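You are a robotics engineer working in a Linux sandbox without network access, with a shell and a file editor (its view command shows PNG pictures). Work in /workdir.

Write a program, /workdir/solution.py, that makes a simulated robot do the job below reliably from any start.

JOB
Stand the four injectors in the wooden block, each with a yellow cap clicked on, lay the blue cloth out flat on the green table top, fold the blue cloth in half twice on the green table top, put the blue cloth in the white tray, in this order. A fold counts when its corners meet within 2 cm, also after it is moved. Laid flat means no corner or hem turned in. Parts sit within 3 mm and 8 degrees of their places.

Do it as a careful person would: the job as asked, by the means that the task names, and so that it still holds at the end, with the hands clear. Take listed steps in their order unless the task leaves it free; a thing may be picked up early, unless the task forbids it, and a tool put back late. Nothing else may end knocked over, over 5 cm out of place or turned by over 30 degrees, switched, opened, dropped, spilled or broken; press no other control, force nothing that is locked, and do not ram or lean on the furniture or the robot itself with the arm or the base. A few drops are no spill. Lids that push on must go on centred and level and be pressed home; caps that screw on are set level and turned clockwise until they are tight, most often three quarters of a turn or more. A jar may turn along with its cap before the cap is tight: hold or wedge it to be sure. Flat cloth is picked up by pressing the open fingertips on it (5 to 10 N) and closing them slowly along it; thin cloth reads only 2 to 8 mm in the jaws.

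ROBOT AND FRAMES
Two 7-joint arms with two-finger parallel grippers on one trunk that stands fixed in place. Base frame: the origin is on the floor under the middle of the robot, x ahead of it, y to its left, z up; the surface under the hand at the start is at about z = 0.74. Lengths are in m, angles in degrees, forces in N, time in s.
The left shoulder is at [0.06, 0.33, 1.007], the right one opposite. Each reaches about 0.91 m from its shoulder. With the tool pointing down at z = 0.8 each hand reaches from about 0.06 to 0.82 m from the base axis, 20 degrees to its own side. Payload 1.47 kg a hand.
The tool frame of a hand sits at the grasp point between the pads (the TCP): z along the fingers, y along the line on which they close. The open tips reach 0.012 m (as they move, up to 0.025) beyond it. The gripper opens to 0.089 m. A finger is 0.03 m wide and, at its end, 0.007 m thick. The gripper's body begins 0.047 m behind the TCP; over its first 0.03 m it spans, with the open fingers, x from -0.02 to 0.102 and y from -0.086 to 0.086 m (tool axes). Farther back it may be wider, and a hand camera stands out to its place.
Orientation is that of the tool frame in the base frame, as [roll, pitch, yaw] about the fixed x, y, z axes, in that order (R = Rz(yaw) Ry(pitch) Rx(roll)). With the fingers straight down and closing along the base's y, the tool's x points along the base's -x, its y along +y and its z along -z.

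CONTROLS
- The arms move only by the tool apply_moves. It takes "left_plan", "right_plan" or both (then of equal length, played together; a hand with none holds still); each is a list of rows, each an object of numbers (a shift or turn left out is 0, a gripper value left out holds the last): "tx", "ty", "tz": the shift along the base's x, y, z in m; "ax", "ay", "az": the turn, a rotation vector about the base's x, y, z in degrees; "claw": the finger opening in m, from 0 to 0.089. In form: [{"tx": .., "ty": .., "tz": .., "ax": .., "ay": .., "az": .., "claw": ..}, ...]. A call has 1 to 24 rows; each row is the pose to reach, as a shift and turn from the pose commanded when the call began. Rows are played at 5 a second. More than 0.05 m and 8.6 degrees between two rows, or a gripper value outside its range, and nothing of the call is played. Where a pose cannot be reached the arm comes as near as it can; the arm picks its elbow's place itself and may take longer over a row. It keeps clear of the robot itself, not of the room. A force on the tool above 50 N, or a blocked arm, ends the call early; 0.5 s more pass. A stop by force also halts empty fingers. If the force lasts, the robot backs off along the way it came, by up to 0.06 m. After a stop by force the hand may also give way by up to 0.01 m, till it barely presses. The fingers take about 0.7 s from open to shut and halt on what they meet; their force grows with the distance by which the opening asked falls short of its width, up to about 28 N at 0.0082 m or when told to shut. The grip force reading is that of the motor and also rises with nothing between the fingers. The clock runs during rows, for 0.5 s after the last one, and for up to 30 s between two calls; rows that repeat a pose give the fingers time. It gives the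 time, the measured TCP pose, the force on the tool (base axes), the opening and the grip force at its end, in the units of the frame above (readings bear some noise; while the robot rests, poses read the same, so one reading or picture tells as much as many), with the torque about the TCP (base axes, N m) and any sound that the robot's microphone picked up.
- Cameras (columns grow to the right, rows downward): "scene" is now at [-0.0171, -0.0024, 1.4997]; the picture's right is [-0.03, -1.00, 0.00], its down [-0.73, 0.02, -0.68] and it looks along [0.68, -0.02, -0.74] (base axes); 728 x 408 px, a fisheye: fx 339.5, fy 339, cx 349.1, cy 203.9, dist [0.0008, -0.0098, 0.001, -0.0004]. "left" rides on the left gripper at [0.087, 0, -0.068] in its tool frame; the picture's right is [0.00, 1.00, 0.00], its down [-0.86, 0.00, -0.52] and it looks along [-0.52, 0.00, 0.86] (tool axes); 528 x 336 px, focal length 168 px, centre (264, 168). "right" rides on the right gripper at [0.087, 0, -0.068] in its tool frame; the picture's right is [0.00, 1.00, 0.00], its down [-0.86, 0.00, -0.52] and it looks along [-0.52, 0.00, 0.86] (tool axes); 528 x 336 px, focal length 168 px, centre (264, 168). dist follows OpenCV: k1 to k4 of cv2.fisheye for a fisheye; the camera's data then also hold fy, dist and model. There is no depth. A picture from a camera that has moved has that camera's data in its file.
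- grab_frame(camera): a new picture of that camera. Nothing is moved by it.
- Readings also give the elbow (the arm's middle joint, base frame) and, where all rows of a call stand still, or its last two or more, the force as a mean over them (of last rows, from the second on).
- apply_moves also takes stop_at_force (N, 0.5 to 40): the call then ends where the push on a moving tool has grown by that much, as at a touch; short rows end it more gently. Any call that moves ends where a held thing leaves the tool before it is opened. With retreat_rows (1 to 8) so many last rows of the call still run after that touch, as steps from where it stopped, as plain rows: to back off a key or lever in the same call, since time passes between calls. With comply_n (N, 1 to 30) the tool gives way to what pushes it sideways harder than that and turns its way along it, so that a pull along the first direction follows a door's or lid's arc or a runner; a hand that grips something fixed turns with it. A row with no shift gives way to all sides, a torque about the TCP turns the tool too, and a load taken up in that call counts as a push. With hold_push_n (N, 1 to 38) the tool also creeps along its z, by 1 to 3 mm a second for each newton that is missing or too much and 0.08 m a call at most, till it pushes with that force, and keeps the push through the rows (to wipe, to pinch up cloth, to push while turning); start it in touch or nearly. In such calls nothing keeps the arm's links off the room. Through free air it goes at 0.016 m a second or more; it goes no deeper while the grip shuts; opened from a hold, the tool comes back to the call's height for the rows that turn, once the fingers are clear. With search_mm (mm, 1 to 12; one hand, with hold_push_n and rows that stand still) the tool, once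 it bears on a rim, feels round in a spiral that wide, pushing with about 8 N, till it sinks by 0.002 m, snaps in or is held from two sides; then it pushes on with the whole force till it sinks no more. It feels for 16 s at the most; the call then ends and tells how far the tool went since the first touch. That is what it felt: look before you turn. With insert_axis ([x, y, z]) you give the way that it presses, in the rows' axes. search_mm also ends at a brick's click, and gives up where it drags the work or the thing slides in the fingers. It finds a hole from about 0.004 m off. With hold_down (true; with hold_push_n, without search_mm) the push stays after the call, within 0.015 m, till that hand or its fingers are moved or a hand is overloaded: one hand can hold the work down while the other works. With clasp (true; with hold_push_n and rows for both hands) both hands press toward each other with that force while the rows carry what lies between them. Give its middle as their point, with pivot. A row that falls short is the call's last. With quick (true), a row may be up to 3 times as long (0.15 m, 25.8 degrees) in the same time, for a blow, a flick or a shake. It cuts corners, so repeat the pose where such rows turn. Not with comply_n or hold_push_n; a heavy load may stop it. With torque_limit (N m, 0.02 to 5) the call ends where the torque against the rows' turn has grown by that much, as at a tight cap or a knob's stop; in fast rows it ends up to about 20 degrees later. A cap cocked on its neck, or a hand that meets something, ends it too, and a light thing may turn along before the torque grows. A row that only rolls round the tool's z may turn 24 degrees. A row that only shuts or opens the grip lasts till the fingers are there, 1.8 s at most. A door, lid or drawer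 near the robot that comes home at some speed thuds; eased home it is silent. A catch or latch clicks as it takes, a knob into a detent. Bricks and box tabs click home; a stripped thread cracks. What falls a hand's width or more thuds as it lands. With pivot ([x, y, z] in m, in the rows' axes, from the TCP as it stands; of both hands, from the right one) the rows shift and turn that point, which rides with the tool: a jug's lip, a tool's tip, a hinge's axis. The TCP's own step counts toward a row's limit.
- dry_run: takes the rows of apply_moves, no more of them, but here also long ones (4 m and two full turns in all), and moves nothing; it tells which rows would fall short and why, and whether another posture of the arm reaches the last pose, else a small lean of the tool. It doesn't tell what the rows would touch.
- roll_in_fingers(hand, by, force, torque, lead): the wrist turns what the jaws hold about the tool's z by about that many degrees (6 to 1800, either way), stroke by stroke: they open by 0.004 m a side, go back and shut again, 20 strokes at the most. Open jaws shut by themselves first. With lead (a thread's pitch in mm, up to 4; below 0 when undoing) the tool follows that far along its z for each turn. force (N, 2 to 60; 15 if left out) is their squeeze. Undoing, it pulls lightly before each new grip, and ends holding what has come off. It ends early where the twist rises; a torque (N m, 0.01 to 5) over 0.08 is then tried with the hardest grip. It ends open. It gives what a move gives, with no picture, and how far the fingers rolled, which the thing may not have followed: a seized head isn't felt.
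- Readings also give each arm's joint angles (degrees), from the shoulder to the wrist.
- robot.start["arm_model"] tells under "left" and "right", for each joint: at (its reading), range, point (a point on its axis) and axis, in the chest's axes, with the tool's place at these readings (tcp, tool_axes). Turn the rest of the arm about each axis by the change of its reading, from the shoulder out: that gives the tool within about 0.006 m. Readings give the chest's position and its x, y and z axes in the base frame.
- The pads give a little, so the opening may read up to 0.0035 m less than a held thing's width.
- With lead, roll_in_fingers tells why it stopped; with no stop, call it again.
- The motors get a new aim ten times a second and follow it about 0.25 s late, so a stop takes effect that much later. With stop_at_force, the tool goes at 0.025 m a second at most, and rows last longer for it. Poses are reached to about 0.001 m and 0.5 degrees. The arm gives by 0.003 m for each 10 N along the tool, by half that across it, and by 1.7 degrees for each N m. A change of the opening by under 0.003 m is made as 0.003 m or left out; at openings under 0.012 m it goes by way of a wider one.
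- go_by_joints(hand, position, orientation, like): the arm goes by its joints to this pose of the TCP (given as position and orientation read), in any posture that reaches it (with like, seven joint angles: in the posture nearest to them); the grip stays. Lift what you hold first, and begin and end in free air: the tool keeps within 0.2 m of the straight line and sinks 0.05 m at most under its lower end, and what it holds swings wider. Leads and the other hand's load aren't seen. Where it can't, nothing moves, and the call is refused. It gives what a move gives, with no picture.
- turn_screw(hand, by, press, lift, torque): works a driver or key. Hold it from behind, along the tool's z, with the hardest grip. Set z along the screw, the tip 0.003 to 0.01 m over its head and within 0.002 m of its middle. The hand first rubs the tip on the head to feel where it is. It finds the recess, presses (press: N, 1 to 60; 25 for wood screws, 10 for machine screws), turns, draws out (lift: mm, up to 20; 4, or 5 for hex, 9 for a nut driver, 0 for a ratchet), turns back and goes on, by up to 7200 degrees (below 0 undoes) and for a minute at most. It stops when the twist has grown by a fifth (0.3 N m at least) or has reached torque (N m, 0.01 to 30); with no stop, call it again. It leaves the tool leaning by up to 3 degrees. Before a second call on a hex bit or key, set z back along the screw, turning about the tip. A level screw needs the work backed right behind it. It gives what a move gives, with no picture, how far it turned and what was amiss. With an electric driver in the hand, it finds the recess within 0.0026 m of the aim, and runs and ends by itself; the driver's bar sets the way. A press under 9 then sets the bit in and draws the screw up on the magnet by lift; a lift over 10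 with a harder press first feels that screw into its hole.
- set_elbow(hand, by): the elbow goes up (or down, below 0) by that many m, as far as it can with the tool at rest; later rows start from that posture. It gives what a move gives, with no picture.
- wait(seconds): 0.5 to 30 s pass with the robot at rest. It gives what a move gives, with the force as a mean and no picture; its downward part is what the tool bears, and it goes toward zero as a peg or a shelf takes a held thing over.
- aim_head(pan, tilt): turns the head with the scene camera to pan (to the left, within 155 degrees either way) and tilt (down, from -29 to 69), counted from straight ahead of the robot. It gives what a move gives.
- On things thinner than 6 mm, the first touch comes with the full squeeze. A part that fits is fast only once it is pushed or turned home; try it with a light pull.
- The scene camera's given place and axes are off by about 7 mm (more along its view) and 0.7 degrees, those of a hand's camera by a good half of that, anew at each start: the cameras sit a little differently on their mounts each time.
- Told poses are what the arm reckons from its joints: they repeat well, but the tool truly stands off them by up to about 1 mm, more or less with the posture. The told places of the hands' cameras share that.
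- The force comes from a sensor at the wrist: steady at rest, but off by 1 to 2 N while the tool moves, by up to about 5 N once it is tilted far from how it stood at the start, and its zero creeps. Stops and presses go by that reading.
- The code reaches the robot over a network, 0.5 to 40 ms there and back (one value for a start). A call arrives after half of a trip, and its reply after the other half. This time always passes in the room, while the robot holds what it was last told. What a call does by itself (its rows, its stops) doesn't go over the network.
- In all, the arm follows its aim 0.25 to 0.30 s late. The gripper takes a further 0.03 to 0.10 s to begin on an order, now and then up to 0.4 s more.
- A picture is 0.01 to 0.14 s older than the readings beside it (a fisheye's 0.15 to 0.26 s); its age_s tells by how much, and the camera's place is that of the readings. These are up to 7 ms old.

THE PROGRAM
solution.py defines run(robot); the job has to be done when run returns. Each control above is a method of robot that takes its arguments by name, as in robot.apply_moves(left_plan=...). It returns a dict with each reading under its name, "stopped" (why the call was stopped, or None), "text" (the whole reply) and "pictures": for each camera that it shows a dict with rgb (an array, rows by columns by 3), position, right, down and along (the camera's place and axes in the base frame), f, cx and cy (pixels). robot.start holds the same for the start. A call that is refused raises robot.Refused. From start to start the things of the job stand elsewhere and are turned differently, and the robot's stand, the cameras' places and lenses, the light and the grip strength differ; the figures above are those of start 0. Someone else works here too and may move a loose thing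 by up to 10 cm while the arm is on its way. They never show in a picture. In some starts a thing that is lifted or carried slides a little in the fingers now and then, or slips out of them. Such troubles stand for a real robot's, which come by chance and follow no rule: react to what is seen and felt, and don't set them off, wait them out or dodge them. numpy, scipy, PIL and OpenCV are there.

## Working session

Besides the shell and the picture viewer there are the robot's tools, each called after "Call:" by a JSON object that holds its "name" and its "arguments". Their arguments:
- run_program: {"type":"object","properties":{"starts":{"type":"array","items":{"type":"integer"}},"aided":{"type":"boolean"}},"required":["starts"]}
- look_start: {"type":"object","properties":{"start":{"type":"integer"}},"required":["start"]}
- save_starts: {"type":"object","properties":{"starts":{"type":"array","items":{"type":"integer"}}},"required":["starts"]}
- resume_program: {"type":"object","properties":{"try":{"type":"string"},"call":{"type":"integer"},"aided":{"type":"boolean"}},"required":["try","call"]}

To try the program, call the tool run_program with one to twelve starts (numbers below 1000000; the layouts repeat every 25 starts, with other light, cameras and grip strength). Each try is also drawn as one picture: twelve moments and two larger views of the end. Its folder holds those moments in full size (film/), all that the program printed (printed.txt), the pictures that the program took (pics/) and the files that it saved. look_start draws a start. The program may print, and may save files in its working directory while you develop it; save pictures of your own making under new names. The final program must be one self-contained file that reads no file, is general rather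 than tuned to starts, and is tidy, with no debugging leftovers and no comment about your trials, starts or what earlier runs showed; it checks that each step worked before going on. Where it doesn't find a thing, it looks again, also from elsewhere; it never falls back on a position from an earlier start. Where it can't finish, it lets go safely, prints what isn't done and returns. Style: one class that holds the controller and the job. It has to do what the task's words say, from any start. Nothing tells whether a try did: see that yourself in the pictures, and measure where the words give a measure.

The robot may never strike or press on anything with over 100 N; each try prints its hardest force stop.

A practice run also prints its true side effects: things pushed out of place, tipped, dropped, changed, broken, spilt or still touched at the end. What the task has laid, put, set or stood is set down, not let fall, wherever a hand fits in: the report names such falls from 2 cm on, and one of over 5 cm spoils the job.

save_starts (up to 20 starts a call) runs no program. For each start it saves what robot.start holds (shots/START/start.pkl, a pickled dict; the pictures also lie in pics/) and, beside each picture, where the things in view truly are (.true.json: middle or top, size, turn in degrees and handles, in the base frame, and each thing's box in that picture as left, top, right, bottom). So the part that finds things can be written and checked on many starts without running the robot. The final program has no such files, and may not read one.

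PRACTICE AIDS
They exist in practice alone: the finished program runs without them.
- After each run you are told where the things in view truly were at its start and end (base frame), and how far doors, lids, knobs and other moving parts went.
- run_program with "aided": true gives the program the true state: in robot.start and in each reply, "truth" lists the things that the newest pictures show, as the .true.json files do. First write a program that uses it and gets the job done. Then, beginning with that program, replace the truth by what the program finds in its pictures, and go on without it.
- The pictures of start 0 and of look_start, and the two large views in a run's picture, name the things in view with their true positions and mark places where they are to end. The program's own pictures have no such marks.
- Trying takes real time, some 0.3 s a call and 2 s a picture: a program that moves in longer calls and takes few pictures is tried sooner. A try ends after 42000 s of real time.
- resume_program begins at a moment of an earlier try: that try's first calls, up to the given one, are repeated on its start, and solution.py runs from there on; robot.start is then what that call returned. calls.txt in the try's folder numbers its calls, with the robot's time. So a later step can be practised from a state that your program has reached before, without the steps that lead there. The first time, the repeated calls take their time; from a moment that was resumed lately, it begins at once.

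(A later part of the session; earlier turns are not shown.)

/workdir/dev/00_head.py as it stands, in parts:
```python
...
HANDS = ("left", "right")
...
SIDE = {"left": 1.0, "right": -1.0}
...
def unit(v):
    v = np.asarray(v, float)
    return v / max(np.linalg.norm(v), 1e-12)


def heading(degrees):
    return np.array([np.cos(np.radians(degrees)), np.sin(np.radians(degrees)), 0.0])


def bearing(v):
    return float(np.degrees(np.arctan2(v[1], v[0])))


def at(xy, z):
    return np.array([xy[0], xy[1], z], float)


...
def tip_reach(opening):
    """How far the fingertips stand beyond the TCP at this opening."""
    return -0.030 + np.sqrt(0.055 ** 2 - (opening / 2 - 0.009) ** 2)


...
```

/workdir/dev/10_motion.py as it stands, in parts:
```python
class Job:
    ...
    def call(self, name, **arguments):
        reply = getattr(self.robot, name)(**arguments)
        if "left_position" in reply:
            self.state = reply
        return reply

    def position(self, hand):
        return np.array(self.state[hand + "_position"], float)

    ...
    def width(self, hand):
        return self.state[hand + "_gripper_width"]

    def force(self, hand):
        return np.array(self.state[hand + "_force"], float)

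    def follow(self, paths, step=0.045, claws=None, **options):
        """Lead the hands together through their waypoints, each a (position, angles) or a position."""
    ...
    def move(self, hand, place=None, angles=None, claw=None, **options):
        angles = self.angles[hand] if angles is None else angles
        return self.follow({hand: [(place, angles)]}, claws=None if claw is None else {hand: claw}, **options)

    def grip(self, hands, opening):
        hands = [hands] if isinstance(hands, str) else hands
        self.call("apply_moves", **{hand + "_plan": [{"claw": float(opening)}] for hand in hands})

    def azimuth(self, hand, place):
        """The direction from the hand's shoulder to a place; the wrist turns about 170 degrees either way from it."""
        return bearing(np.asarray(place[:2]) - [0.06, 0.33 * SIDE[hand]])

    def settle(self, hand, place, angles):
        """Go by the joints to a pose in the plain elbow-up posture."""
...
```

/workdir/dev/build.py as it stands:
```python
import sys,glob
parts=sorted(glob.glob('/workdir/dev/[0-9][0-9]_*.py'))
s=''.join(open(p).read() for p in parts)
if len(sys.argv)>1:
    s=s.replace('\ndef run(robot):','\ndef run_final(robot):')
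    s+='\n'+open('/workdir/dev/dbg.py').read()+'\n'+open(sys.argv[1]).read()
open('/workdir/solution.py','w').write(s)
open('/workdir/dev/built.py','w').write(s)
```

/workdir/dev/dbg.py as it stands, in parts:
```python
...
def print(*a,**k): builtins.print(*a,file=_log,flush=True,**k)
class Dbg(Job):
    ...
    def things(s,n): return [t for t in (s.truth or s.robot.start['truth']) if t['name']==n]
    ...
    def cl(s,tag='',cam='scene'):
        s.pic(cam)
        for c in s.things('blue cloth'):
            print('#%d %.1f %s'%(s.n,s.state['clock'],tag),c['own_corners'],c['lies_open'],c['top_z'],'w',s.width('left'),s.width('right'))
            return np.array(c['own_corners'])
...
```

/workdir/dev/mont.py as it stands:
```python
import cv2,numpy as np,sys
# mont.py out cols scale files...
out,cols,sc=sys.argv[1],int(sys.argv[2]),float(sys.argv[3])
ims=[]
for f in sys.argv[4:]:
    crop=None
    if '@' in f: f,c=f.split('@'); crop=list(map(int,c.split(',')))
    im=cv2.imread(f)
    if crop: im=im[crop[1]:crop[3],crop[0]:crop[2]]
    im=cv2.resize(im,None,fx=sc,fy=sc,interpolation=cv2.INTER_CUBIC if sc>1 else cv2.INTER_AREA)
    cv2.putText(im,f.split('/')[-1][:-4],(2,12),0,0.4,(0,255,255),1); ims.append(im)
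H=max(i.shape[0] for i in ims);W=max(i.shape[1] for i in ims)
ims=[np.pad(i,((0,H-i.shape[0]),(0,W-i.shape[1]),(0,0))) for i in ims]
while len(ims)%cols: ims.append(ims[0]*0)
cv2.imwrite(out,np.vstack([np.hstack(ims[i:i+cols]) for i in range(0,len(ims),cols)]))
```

View /tmp/a.png

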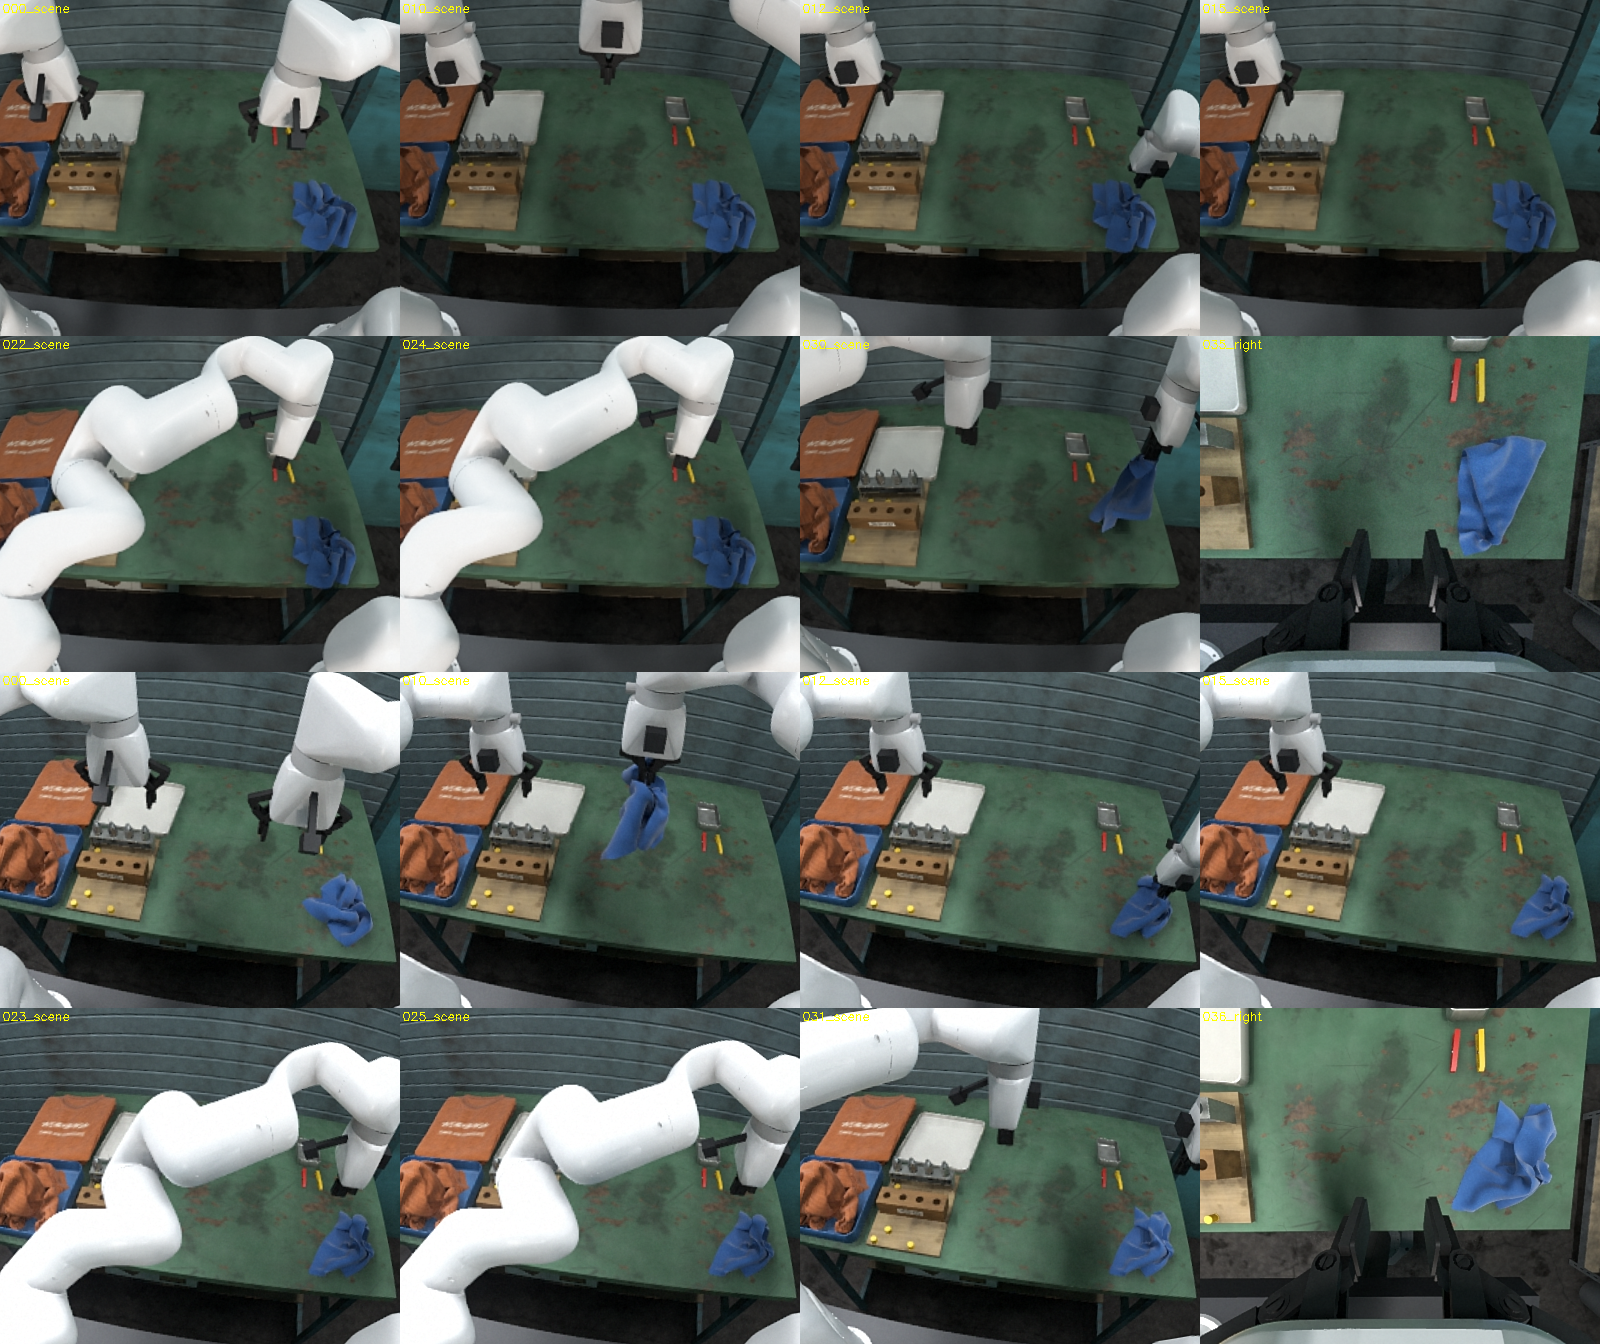

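```bash
cd /workdir; cat >> dev/10_motion.py <<'E'
    def stretch(self, hand, place, lean=0.0):
        """Distance from the shoulder to the wrist when the fingers lean away from the shoulder."""
        out = np.linalg.norm(np.asarray(place[:2]) - [0.06, 0.33 * SIDE[hand]])
        s, c = np.sin(np.radians(lean)), np.cos(np.radians(lean))
        return np.hypot(out - 0.247 * s - 0.076 * c, place[2] + 0.247 * c - 0.076 * s - 1.007)

    def reaching(self, hand, place, yaw=None):
        """A waypoint with the fingers down, leaning outward only as much as the reach demands."""
        place = np.asarray(place, float)
        yaw = self.angles[hand][0] if yaw is None else yaw
        lean = next((a for a in range(0, 70, 2) if self.stretch(hand, place, a) < 0.615), 70)
        spin = Rotation.from_rotvec(heading(self.azimuth(hand, place) - 90) * lean, degrees=True)
        angles = (spin * Rotation.from_euler("z", yaw, degrees=True)).as_euler("ZYX", degrees=True)
        angles[0] = yaw + (angles[0] - yaw + 180) % 360 - 180
        return place, angles

    def carry(self, paths, yaws=None, **options):
        """Follow plain positions with the fingers as nearly down as the reach allows."""
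        return self.follow({hand: [self.reaching(hand, place, (yaws or {}).get(hand)) for place in path]
                            for hand, path in paths.items()}, **options)

E
cat > dev/e1.py <<'E'
def pinch(j,h,p,yaw,op=0.04,F=7):
    z=j.position(h)[2]
    j.carry({h:[at(p,max(0.84,z-0.15)),at(p,0.74+tip_reach(op)+0.008)]},{h:yaw},claws={h:op})
    j.call('apply_moves',**{h+'_plan':[{}]*3},hold_push_n=F)
    z=j.position(h)[2]; f=j.force(h)
    j.call('apply_moves',**{h+'_plan':[{'claw':w} for w in np.r_[np.linspace(op*0.85,0,int(op/0.007)),0]]},hold_push_n=F)
    a=(j.position(h),j.force(h),j.width(h),j.state[h+'_grasp_force'])
    ok=j.move(h,j.position(h)+[0,0,0.05],step=0.02)
    print('#%d pinch'%j.n,h,op,z,f,*a,'->',ok,j.width(h))
    return j.width(h)>0.0008
def run(robot):
    j=Dbg(robot); t0=time.time()
    bd=np.array(j.things('injector board')[0]['centre'])
    cx,cy=bd[0]+0.0,bd[1]-0.42
    k=np.array(j.things('blue cloth')[0]['own_corners']);c=np.array(j.things('blue cloth')[0]['centre'])
    j.settle('left',[cx-.05,cy+0.45,1.05],(0,0,0)); j.settle('right',[cx,cy-0.25,1.02],(0,0,0))
    a=int(np.argmax(np.linalg.norm(k[:,:2]-c[:2],axis=1)))
    d=unit(at(c-k[a],0))
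    for i in range(3):
        if pinch(j,'right',k[a]+d*0.015,(bearing(d)+90)%180-90): break
    j.carry({'right':[at(c,1.1),[cx,cy+0.2,1.2]]},{'right':-90}); k=j.cl('hang')
    j.carry({'right':[[cx,cy+0.2,1.16],[cx,cy+0.05,1.03],[cx,cy-0.22,0.82]]},{'right':-90},step=0.04)
    k=j.cl('drag'); c=(a+2)%4
    for i in range(3):
        if pinch(j,'left',k[c]+[0,-0.015,0],90): break
    Y={'left':90,'right':-90}
    j.carry({'left':[[cx,cy+0.19,1.05]],'right':[[cx,cy-0.19,1.05]]},Y); k=j.cl('diag'); print(j.force('left'),j.force('right'))
    j.carry({'left':[[cx+.1,cy+0.19,0.97],[cx-.1,cy+0.19,0.78]],'right':[[cx+.1,cy-0.19,0.97],[cx-.1,cy-0.19,0.78]]},Y,step=0.03)
    j.grip(HANDS,0.04)
    j.follow({'left':[[cx-.1,cy+0.19,0.9],[cx-.1,cy+0.4,1.0]],'right':[[cx-.1,cy-0.19,0.9],([cx-0.05,cy,1.0],(0,-25,0))]}); k=j.cl('tri','right'); print(time.time()-t0)
E
python3 dev/build.py dev/e1.py
```

```text
(no output)
```

Call:
{"name": "run_program", "arguments": {"starts": [1,2,5,7], "aided": true}}

```text
start 1: the program ran to its end; ended at 43 s after 21 calls; force stops 0; side effects: none; picture: runs/006_start1/film.png
truly, at the start (base frame, m): tested injector middle [0.57, 0.344, 0.802], turned -90.0 degrees; tested injector middle [0.57, 0.298, 0.802], turned -90.0 degrees; tested injector middle [0.57, 0.252, 0.802], turned -90.0 degrees; tested injector middle [0.57, 0.206, 0.802], turned -90.0 degrees; yellow dust cap middle [0.528, 0.278, 0.759], turned -95.0 degrees; yellow dust cap middle [0.524, 0.373, 0.759], turned 161.0 degrees; yellow dust cap middle [0.529, 0.33, 0.759], turned 143.0 degrees; yellow dust cap middle [0.407, 0.355, 0.759], turned 63.0 degrees; blue cloth middle [0.413, -0.366, 0.757], its own corners [[0.519, -0.292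, 0.741], [0.479, -0.402, 0.741], [0.343, -0.378, 0.741], [0.331, -0.284, 0.741]], 29% lying open; green table top top [0.67, 0.09, 0.74], turned -90.0 degrees; cloth tray top [0.74, 0.275, 0.744], turned -90.0 degrees; carrying block middle [0.472, 0.275, 0.777], turned -90.0 degrees; injector board middle [0.48, 0.275, 0.77], turned -90.0 degrees; red peg middle [0.685, -0.255, 0.746], turned -4.0 degrees; orange t-shirt middle [0.463, 0.555, 0.783], its own corners (two of the hem, then the upper outer ends) [[0.344, 0.555, 0.749], [0.502, 0.571, 0.745], [0.364, 0.44, 0.756], [0.385, 0.636, 0.749]], the middle of its top edge [0.591, 0.484, 0.746], 14% lying open; yellow peg middle [0.685, -0.305, 0.746], turned 5.0 degrees
truly, at the end (base frame, m): tested injector middle [0.57, 0.344, 0.802], turned -90.0 degrees; tested injector middle [0.57, 0.298, 0.802], turned -90.0 degrees; tested injector middle [0.57, 0.252, 0.802], turned -90.0 degrees; tested injector middle [0.57, 0.206, 0.802], turned -90.0 degrees; yellow dust cap middle [0.528, 0.278, 0.759], turned -95.0 degrees; yellow dust cap middle [0.524, 0.373, 0.759], turned 161.0 degrees; yellow dust cap middle [0.529, 0.33, 0.759], turned 143.0 degrees; yellow dust cap middle [0.407, 0.355, 0.759], turned 63.0 degrees; blue cloth middle [0.452, -0.143, 0.745], its own corners [[0.361, -0.355, 0.743], [0.556, -0.147, 0.741], [0.377, 0.068, 0.747], [0.58, -0.135, 0.747]], 49% lying open; green table top top [0.67, 0.09, 0.74], turned -90.0 degrees; cloth tray top [0.74, 0.275, 0.744], turned -90.0 degrees; carrying block middle [0.472, 0.275, 0.777], turned -90.0 degrees; injector board middle [0.48, 0.275, 0.77], turned -90.0 degrees; red peg middle [0.685, -0.255, 0.746], turned -4.0 degrees; orange t-shirt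 middle [0.463, 0.555, 0.783], its own corners (two of the hem, then the upper outer ends) [[0.344, 0.555, 0.749], [0.502, 0.571, 0.745], [0.364, 0.44, 0.756], [0.385, 0.636, 0.749]], the middle of its top edge [0.591, 0.484, 0.746], 14% lying open; yellow peg middle [0.685, -0.305, 0.746], turned 5.0 degrees

start 2: the program ran to its end; ended at 46 s after 21 calls; force stops 0; side effects: none; picture: runs/006_start2/film.png
truly, at the start (base frame, m): tested injector middle [0.52, 0.394, 0.802], turned -90.0 degrees; tested injector middle [0.48, 0.324, 0.765], turned 97.0 degrees; tested injector middle [0.52, 0.302, 0.802], turned -90.0 degrees; tested injector middle [0.521, 0.179, 0.753], turned -173.0 degrees; yellow dust cap middle [0.368, 0.358, 0.759], turned 149.0 degrees; yellow dust cap middle [0.357, 0.415, 0.759], turned 63.0 degrees; yellow dust cap middle [0.311, 0.294, 0.759], turned 176.0 degrees; yellow dust cap middle [0.323, 0.23, 0.759], turned -57.0 degrees; blue cloth middle [0.406, -0.314, 0.758], its own corners [[0.52, -0.283, 0.758], [0.464, -0.36, 0.741], [0.353, -0.352, 0.741], [0.396, -0.221, 0.742]], 25% lying open; green table top top [0.62, 0.14, 0.74], turned -90.0 degrees; cloth tray top [0.728, 0.294, 0.744], turned -103.0 degrees; orange t-shirt middle [0.412, 0.605, 0.782], its own corners (two of the hem, then the upper outer ends) [[0.294, 0.605, 0.749], [0.452, 0.621, 0.745], [0.314, 0.49, 0.756], [0.336, 0.686, 0.749]], the middle of its top edge [0.541, 0.534, 0.746], 14% lying open; laundry tray middle [0.42, 0.597, 0.762], turned -90.0 degrees; carrying block middle [0.422, 0.325, 0.777], turned -90.0 degrees; injector board middle [0.43, 0.325, 0.77], turned -90.0 degrees
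truly, at the end (base frame, m): tested injector middle [0.52, 0.394, 0.802], turned -90.0 degrees; tested injector middle [0.48, 0.324, 0.765], turned 97.0 degrees; tested injector middle [0.52, 0.302, 0.802], turned -90.0 degrees; tested injector middle [0.521, 0.179, 0.753], turned -173.0 degrees; yellow dust cap middle [0.368, 0.358, 0.759], turned 149.0 degrees; yellow dust cap middle [0.357, 0.415, 0.759], turned 63.0 degrees; yellow dust cap middle [0.311, 0.294, 0.759], turned 176.0 degrees; yellow dust cap middle [0.323, 0.23, 0.759], turned -57.0 degrees; blue cloth middle [0.394, -0.087, 0.745], its own corners [[0.314, -0.302, 0.743], [0.524, -0.073, 0.741], [0.334, 0.132, 0.741], [0.536, -0.105, 0.741]], 49% lying open; green table top top [0.62, 0.14, 0.74], turned -90.0 degrees; cloth tray top [0.728, 0.294, 0.744], turned -103.0 degrees; carrying block middle [0.422, 0.325, 0.777], turned -90.0 degrees; injector board middle [0.43, 0.325, 0.77], turned -90.0 degrees; red peg middle [0.635, -0.205, 0.746], turned -4.0 degrees; orange t-shirt middle [0.412, 0.605, 0.782], its own corners (two of the hem, then the upper outer ends) [[0.294, 0.605, 0.749], [0.452, 0.621, 0.745], [0.314, 0.49, 0.756], [0.336, 0.686, 0.749]], the middle of its top edge [0.541, 0.534, 0.746], 14% lying open; yellow peg middle [0.635, -0.255, 0.746], turned 5.0 degrees

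start 5: the program ran to its end; ended at 42 s after 20 calls; force stops 0; side effects: none; picture: runs/006_start5/film.png
truly, at the start (base frame, m): tested injector middle [0.57, 0.344, 0.802], turned -90.0 degrees; tested injector middle [0.57, 0.298, 0.802], turned -90.0 degrees; tested injector middle [0.57, 0.252, 0.802], turned -90.0 degrees; tested injector middle [0.57, 0.206, 0.802], turned -90.0 degrees; yellow dust cap middle [0.357, 0.352, 0.759], turned 44.0 degrees; yellow dust cap middle [0.392, 0.323, 0.759], turned -179.0 degrees; yellow dust cap middle [0.358, 0.251, 0.759], turned -65.0 degrees; yellow dust cap middle [0.534, 0.341, 0.759], turned -178.0 degrees; blue cloth middle [0.465, -0.365, 0.757], its own corners [[0.594, -0.367, 0.741], [0.509, -0.435, 0.741], [0.407, -0.371, 0.741], [0.472, -0.238, 0.741]], 30% lying open; green table top top [0.67, 0.09, 0.74], turned -90.0 degrees; cloth tray top [0.754, 0.264, 0.744], turned -95.0 degrees; carrying block middle [0.472, 0.275, 0.777], turned -90.0 degrees; injector board middle [0.48, 0.275, 0.77], turned -90.0 degrees
truly, at the end (base frame, m): tested injector middle [0.57, 0.344, 0.802], turned -90.0 degrees; tested injector middle [0.57, 0.298, 0.802], turned -90.0 degrees; tested injector middle [0.57, 0.252, 0.802], turned -90.0 degrees; tested injector middle [0.57, 0.206, 0.802], turned -90.0 degrees; yellow dust cap middle [0.357, 0.352, 0.759], turned 44.0 degrees; yellow dust cap middle [0.392, 0.323, 0.759], turned -179.0 degrees; yellow dust cap middle [0.358, 0.251, 0.759], turned -65.0 degrees; yellow dust cap middle [0.534, 0.341, 0.759], turned -178.0 degrees; blue cloth middle [0.443, -0.154, 0.745], its own corners [[0.388, -0.358, 0.741], [0.571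, -0.149, 0.741], [0.379, 0.065, 0.751], [0.584, -0.163, 0.741]], 49% lying open; green table top top [0.67, 0.09, 0.74], turned -90.0 degrees; cloth tray top [0.754, 0.264, 0.744], turned -95.0 degrees; carrying block middle [0.472, 0.275, 0.777], turned -90.0 degrees; injector board middle [0.48, 0.275, 0.77], turned -90.0 degrees; red peg middle [0.685, -0.255, 0.746], turned -4.0 degrees; orange t-shirt middle [0.463, 0.555, 0.783], its own corners (two of the hem, then the upper outer ends) [[0.344, 0.555, 0.749], [0.502, 0.571, 0.745], [0.364, 0.44, 0.756], [0.385, 0.636, 0.749]], the middle of its top edge [0.591, 0.484, 0.746], 14% lying open; laundry tray middle [0.47, 0.547, 0.762], turned -90.0 degrees

start 7: the program ran to its end; ended at 47 s after 21 calls; force stops 0; side effects: none; picture: runs/006_start7/film.png
truly, at the start (base frame, m): tested injector middle [0.526, 0.408, 0.764], turned 25.0 degrees; tested injector middle [0.57, 0.348, 0.802], turned -90.0 degrees; tested injector middle [0.57, 0.302, 0.802], turned -90.0 degrees; tested injector middle [0.57, 0.256, 0.802], turned -90.0 degrees; yellow dust cap middle [0.361, 0.404, 0.759], turned 56.0 degrees; yellow dust cap middle [0.417, 0.417, 0.759], turned -14.0 degrees; yellow dust cap middle [0.423, 0.34, 0.759], turned 6.0 degrees; yellow dust cap middle [0.529, 0.365, 0.759], turned -113.0 degrees; blue cloth middle [0.448, -0.348, 0.76], its own corners [[0.546, -0.312, 0.741], [0.493, -0.415, 0.741], [0.369, -0.354, 0.741], [0.491, -0.298, 0.786]], 24% lying open; green table top top [0.67, 0.14, 0.74], turned -90.0 degrees; cloth tray top [0.778, 0.266, 0.744], turned -104.0 degrees; carrying block middle [0.472, 0.325, 0.777], turned -90.0 degrees; injector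 board middle [0.48, 0.325, 0.77], turned -90.0 degrees; orange t-shirt middle [0.463, 0.606, 0.783], its own corners (two of the hem, then the upper outer ends) [[0.344, 0.606, 0.749], [0.502, 0.622, 0.745], [0.364, 0.49, 0.756], [0.385, 0.687, 0.749]], the middle of its top edge [0.591, 0.534, 0.746], 14% lying open; laundry tray middle [0.47, 0.598, 0.762], turned -90.0 degrees
truly, at the end (base frame, m): tested injector middle [0.526, 0.408, 0.764], turned 25.0 degrees; tested injector middle [0.57, 0.348, 0.802], turned -90.0 degrees; tested injector middle [0.57, 0.302, 0.802], turned -90.0 degrees; tested injector middle [0.57, 0.256, 0.802], turned -90.0 degrees; yellow dust cap middle [0.361, 0.404, 0.759], turned 56.0 degrees; yellow dust cap middle [0.417, 0.417, 0.759], turned -14.0 degrees; yellow dust cap middle [0.423, 0.34, 0.759], turned 6.0 degrees; yellow dust cap middle [0.529, 0.365, 0.759], turned -113.0 degrees; blue cloth middle [0.429, -0.101, 0.743], its own corners [[0.37, -0.323, 0.745], [0.562, -0.095, 0.742], [0.372, 0.117, 0.741], [0.573, -0.108, 0.741]], 50% lying open; green table top top [0.67, 0.14, 0.74], turned -90.0 degrees; cloth tray top [0.778, 0.266, 0.744], turned -104.0 degrees; carrying block middle [0.472, 0.325, 0.777], turned -90.0 degrees; injector board middle [0.48, 0.325, 0.77], turned -90.0 degrees; red peg middle [0.685, -0.205, 0.746], turned -4.0 degrees; orange t-shirt middle [0.463, 0.606, 0.783], its own corners (two of the hem, then the upper outer ends) [[0.344, 0.606, 0.749], [0.502, 0.622, 0.745], [0.364, 0.49, 0.756], [0.385, 0.687, 0.749]], the middle of its top edge [0.591, 0.534, 0.746], 14% lying open; yellow peg middle [0.685, -0.255, 0.746], turned 5.0 degrees
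```

```bash
cd /workdir; cat runs/006*/log.txt;  python3 dev/mont.py /tmp/a.png 4 1 $(for d in $(ls -d runs/006*); do ls $d/pics/*_scene.png | tail -n +2 | sed 's/$/@190,0,590,336/'; ls $d/pics/*_right.png | tail -n 1| sed 's/$/@64,0,464,336/';  done)
```

```text
#6 pinch right 0.04 0.7659 [-1.1 -0.5  4.5] [ 0.5087 -0.3009  0.7668] [-0.1 -0.8  6.9] 0.0024 24.2 -> True 0.0024
#9 20.5 hang [[0.481, 0.045, 1.189], [0.508, 0.104, 0.906], [0.433, 0.037, 0.788], [0.534, 0.071, 0.911]] 0.1 1.189 w 0.0888 0.0024
#11 24.3 drag [[0.48, -0.377, 0.809], [0.52, -0.096, 0.741], [0.439, 0.037, 0.741], [0.593, -0.119, 0.741]] 0.4 0.809 w 0.0888 0.0024
#15 pinch left 0.04 0.7658 [-1.1  1.   6.3] [0.4401 0.021  0.7663] [-0.9  0.   6. ] 0.0019 27.7 -> True 0.0019
#17 34.9 diag [[0.48, -0.347, 1.04], [0.521, -0.145, 0.808], [0.48, 0.061, 1.036], [0.524, -0.13, 0.828]] 0.21 1.04 w 0.0019 0.0024
[ 0.1 -0.2 -0.6] [ 0.2 -0.4 -0.1]
#21 43.2 tri [[0.361, -0.355, 0.743], [0.556, -0.147, 0.741], [0.377, 0.068, 0.747], [0.58, -0.135, 0.747]] 0.49 0.781 w 0.04 0.0397
109.24715518951416
#6 pinch right 0.04 0.7658 [-1.2 -0.2  5.2] [ 0.507  -0.2872  0.7666] [ 0.  -1.1  7. ] 0.0024 21.1 -> True 0.0024
#9 21.6 hang [[0.434, 0.096, 1.175], [0.465, 0.156, 0.915], [0.411, 0.142, 0.793], [0.429, 0.08, 0.945]] 0.11 1.202 w 0.0888 0.0024
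#11 26.2 drag [[0.43, -0.325, 0.795], [0.448, -0.075, 0.741], [0.406, 0.076, 0.742], [0.475, -0.167, 0.741]] 0.41 0.819 w 0.0888 0.0024
#15 pinch left 0.04 0.7661 [ 0.  -0.1  5.6] [0.4072 0.0596 0.7668] [ 0.  -0.4  7. ] 0.0024 22.6 -> True 0.0024
#17 36.6 diag [[0.429, -0.297, 1.025], [0.441, -0.076, 0.828], [0.415, 0.121, 1.027], [0.441, -0.115, 0.828]] 0.2 1.05 w 0.0024 0.0024
[ 0.3 -0.6  0. ] [ 0.1  0.6 -0.4]
#21 45.7 tri [[0.314, -0.302, 0.743], [0.524, -0.073, 0.741], [0.334, 0.132, 0.741], [0.536, -0.105, 0.741]] 0.49 0.768 w 0.0396 0.0396
118.43211102485657
  #6 SHORT right (array([ 0.5815, -0.3662,  0.8157]), array([-0.7106,  0.    ,  0.    ])) [ 0.579  -0.3671  0.8101] [-0.7106  0.      0.    ] [-5.7, 21.8, 1.7, 116.2, -1.0, 42.2, -2.8]
#6 pinch right 0.04 0.7648 [-0.9  0.   4.1] [ 0.5815 -0.3662  0.7657] [-0.3  0.2  7.4] 0.0036 27.7 -> False 0.0036
#8 19.1 hang [[0.485, 0.046, 1.174], [0.513, 0.146, 0.949], [0.427, 0.115, 0.824], [0.479, 0.064, 0.938]] 0.13 1.196 w 0.0887 0.0032
#10 22.9 drag [[0.482, -0.38, 0.793], [0.494, -0.115, 0.755], [0.422, 0.015, 0.751], [0.485, -0.167, 0.741]] 0.42 0.81 w 0.0887 0.0032
#14 pinch left 0.04 0.766 [-0.2  1.1  5.1] [ 0.4238 -0.0013  0.7668] [0.8 0.1 6.4] 0.0025 28.0 -> True 0.0025
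#16 33.6 diag [[0.482, -0.348, 1.024], [0.479, -0.144, 0.827], [0.479, 0.061, 1.037], [0.495, -0.166, 0.819]] 0.21 1.042 w 0.0025 0.0032
[ 0.4 -0.1  0. ] [ 0.1  0.2 -0.3]
#20 41.9 tri [[0.388, -0.358, 0.741], [0.571, -0.149, 0.741], [0.379, 0.065, 0.751], [0.584, -0.163, 0.741]] 0.49 0.767 w 0.0405 0.0405
113.74237728118896
#6 pinch right 0.04 0.7665 [-0.8 -0.3  4.4] [ 0.5335 -0.3161  0.767 ] [-0.2  0.5  6.6] 0.0028 28.3 -> True 0.0028
#9 21.3 hang [[0.485, 0.074, 1.174], [0.525, 0.165, 0.939], [0.488, 0.207, 0.824], [0.435, 0.124, 0.964]] 0.12 1.198 w 0.0887 0.0028
#11 25.9 drag [[0.48, -0.348, 0.799], [0.526, -0.074, 0.741], [0.415, 0.067, 0.742], [0.491, -0.15, 0.741]] 0.45 0.814 w 0.0887 0.0028
#15 pinch left 0.04 0.7659 [-0.7  0.4  4. ] [0.4186 0.0517 0.7664] [1.7 0.3 7.1] 0.0028 21.7 -> True 0.0028
#17 38.5 diag [[0.479, -0.32, 1.029], [0.476, -0.089, 0.832], [0.479, 0.11, 1.025], [0.475, -0.109, 0.834]] 0.16 1.05 w 0.0028 0.0028
[ 0.  -0.2  0. ] [ 0.1  0.4 -0.2]
#21 46.8 tri [[0.37, -0.323, 0.745], [0.562, -0.095, 0.742], [0.372, 0.117, 0.741], [0.573, -0.108, 0.741]] 0.5 0.76 w 0.0397 0.0397
135.02613759040833
```

View /tmp/a.png

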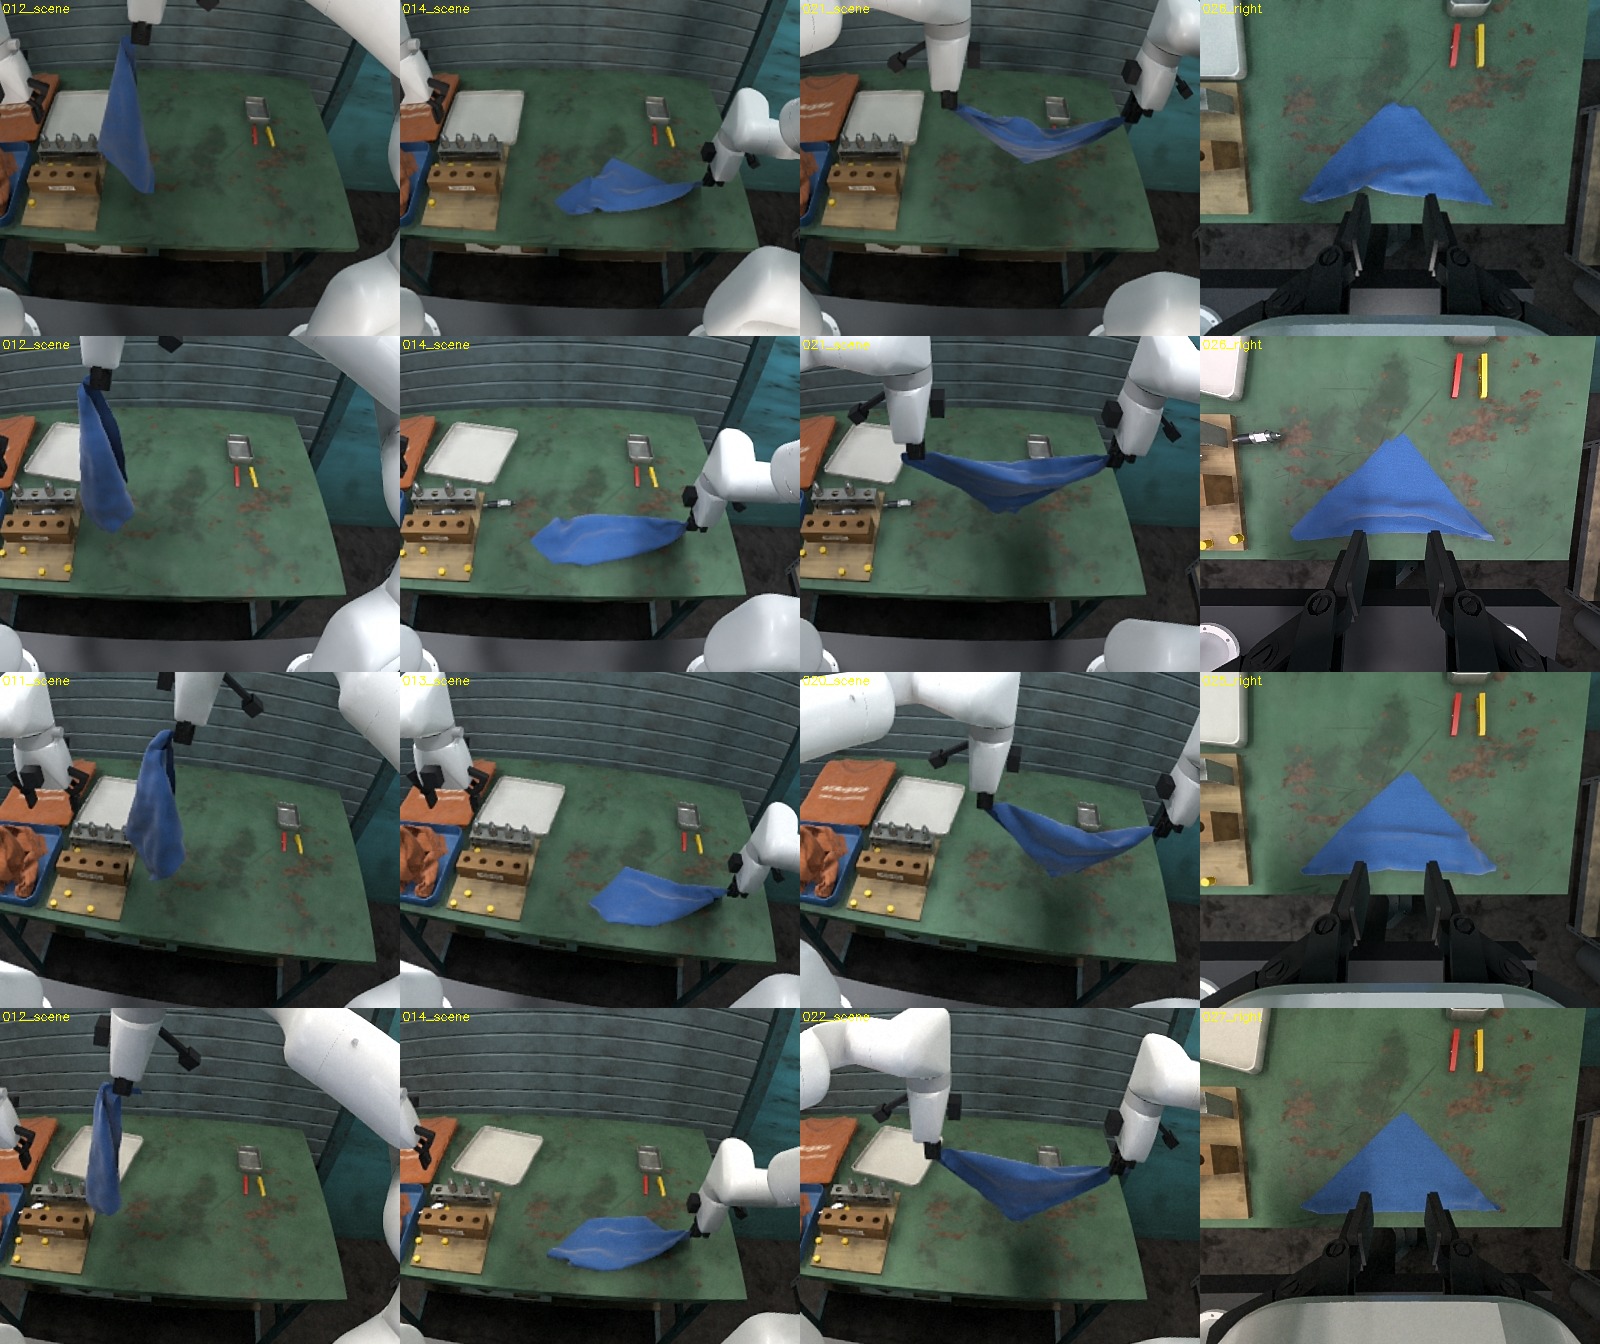

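```bash
cd /workdir
python3 - <<'E'
p='/workdir/dev/e1.py'; s=open(p).read()
s=s[:s.index("    j.follow({'left':[[cx-.1,cy+0.19,0.9]")]
s=s.replace("; k=j.cl('hang')","").replace("; k=j.cl('diag'); print(j.force('left'),j.force('right'))","")
s=s.replace("def run(robot):",'''def pinch2(j,P,Y,op=0.04,F=7):
    j.carry({h:[at(p,max(0.82,j.position(h)[2]-0.15)),at(p,0.74+tip_reach(op)+0.006)] for h,p in P.items()},Y,claws={h:op for h in P})
    j.call('apply_moves',**{h+'_plan':[{}]*3 for h in P},hold_push_n=F)
    j.call('apply_moves',**{h+'_plan':[{'claw':w} for w in np.r_[np.linspace(op*0.85,0,int(op/0.007)),0]] for h in P},hold_push_n=F)
    print('#%d pinch2'%j.n,[(j.position(h),j.force(h),j.width(h)) for h in P])
def look(j,cx,cy,tag):
    j.follow({'left':[j.position('left')+[0,0,0.05],j.reaching('left',[cx-.05,cy+0.4,1.0])],'right':[j.position('right')+[0,0,0.05],([cx-0.03,cy,0.96],(0,-28,0))]}); return j.cl(tag,'right')
def run(robot):''')
s+='''    k=look(j,cx,cy,'tri')
    b=max([(a+1)%4,(a+3)%4],key=lambda i:k[i][0])
    j.carry({'right':[[cx,cy-0.1,0.95]]},{'right':0})
    pinch(j,'right',k[b]+[-0.004,0,0],0,op=0.03); k2=j.cl('apex')
    j.carry({'right':[[cx+0.07,cy-0.05,0.85]]},{'right':-45}); k=j.cl('apex2')
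    pinch(j,'left',k[c]+[0.003,-0.012,0],90,op=0.03)
    cy=bd[1]-0.34; Y={'left':45,'right':-45}; w=0.137
    j.carry({'left':[[cx+.1,cy+w,1.1]],'right':[[cx+.1,cy-w,1.1]]},Y); k=j.cl('sq'); print(j.force('left'),j.force('right'))
    j.carry({h:[[cx+.2,cy+w*SIDE[h],1.08],[cx+.13,cy+w*SIDE[h],0.98],[cx+.0,cy+w*SIDE[h],0.84],[cx-.11,cy+w*SIDE[h],0.772]] for h in HANDS},Y,step=0.035)
    j.grip(HANDS,0.04)
    k=look(j,cx,cy,'flat')
    far=sorted(np.argsort(-k[:,0])[:2],key=lambda i:-k[i][1]); m=k.mean(0)
    Y={'left':45,'right':-45}
    pinch2(j,{h:k[i]+unit(m-k[i])*0.018 for h,i in zip(HANDS,far)},Y,op=0.03)
    j.carry({h:[[cx+.05,cy+w*SIDE[h],1.0],[cx-.1,cy+w*SIDE[h],1.08]] for h in HANDS},Y); k=j.cl('sq2')
    j.carry({h:[[cx-.05,cy+w*SIDE[h],0.98],[cx+.08,cy+w*SIDE[h],0.84],[cx+.18,cy+w*SIDE[h],0.772]] for h in HANDS},Y,step=0.035)
    j.grip(HANDS,0.04)
    k=look(j,cx,cy,'flat2')
'''
open('/workdir/dev/e2.py','w').write(s)
E
python3 dev/build.py dev/e2.py
```

```text
(no output)
```

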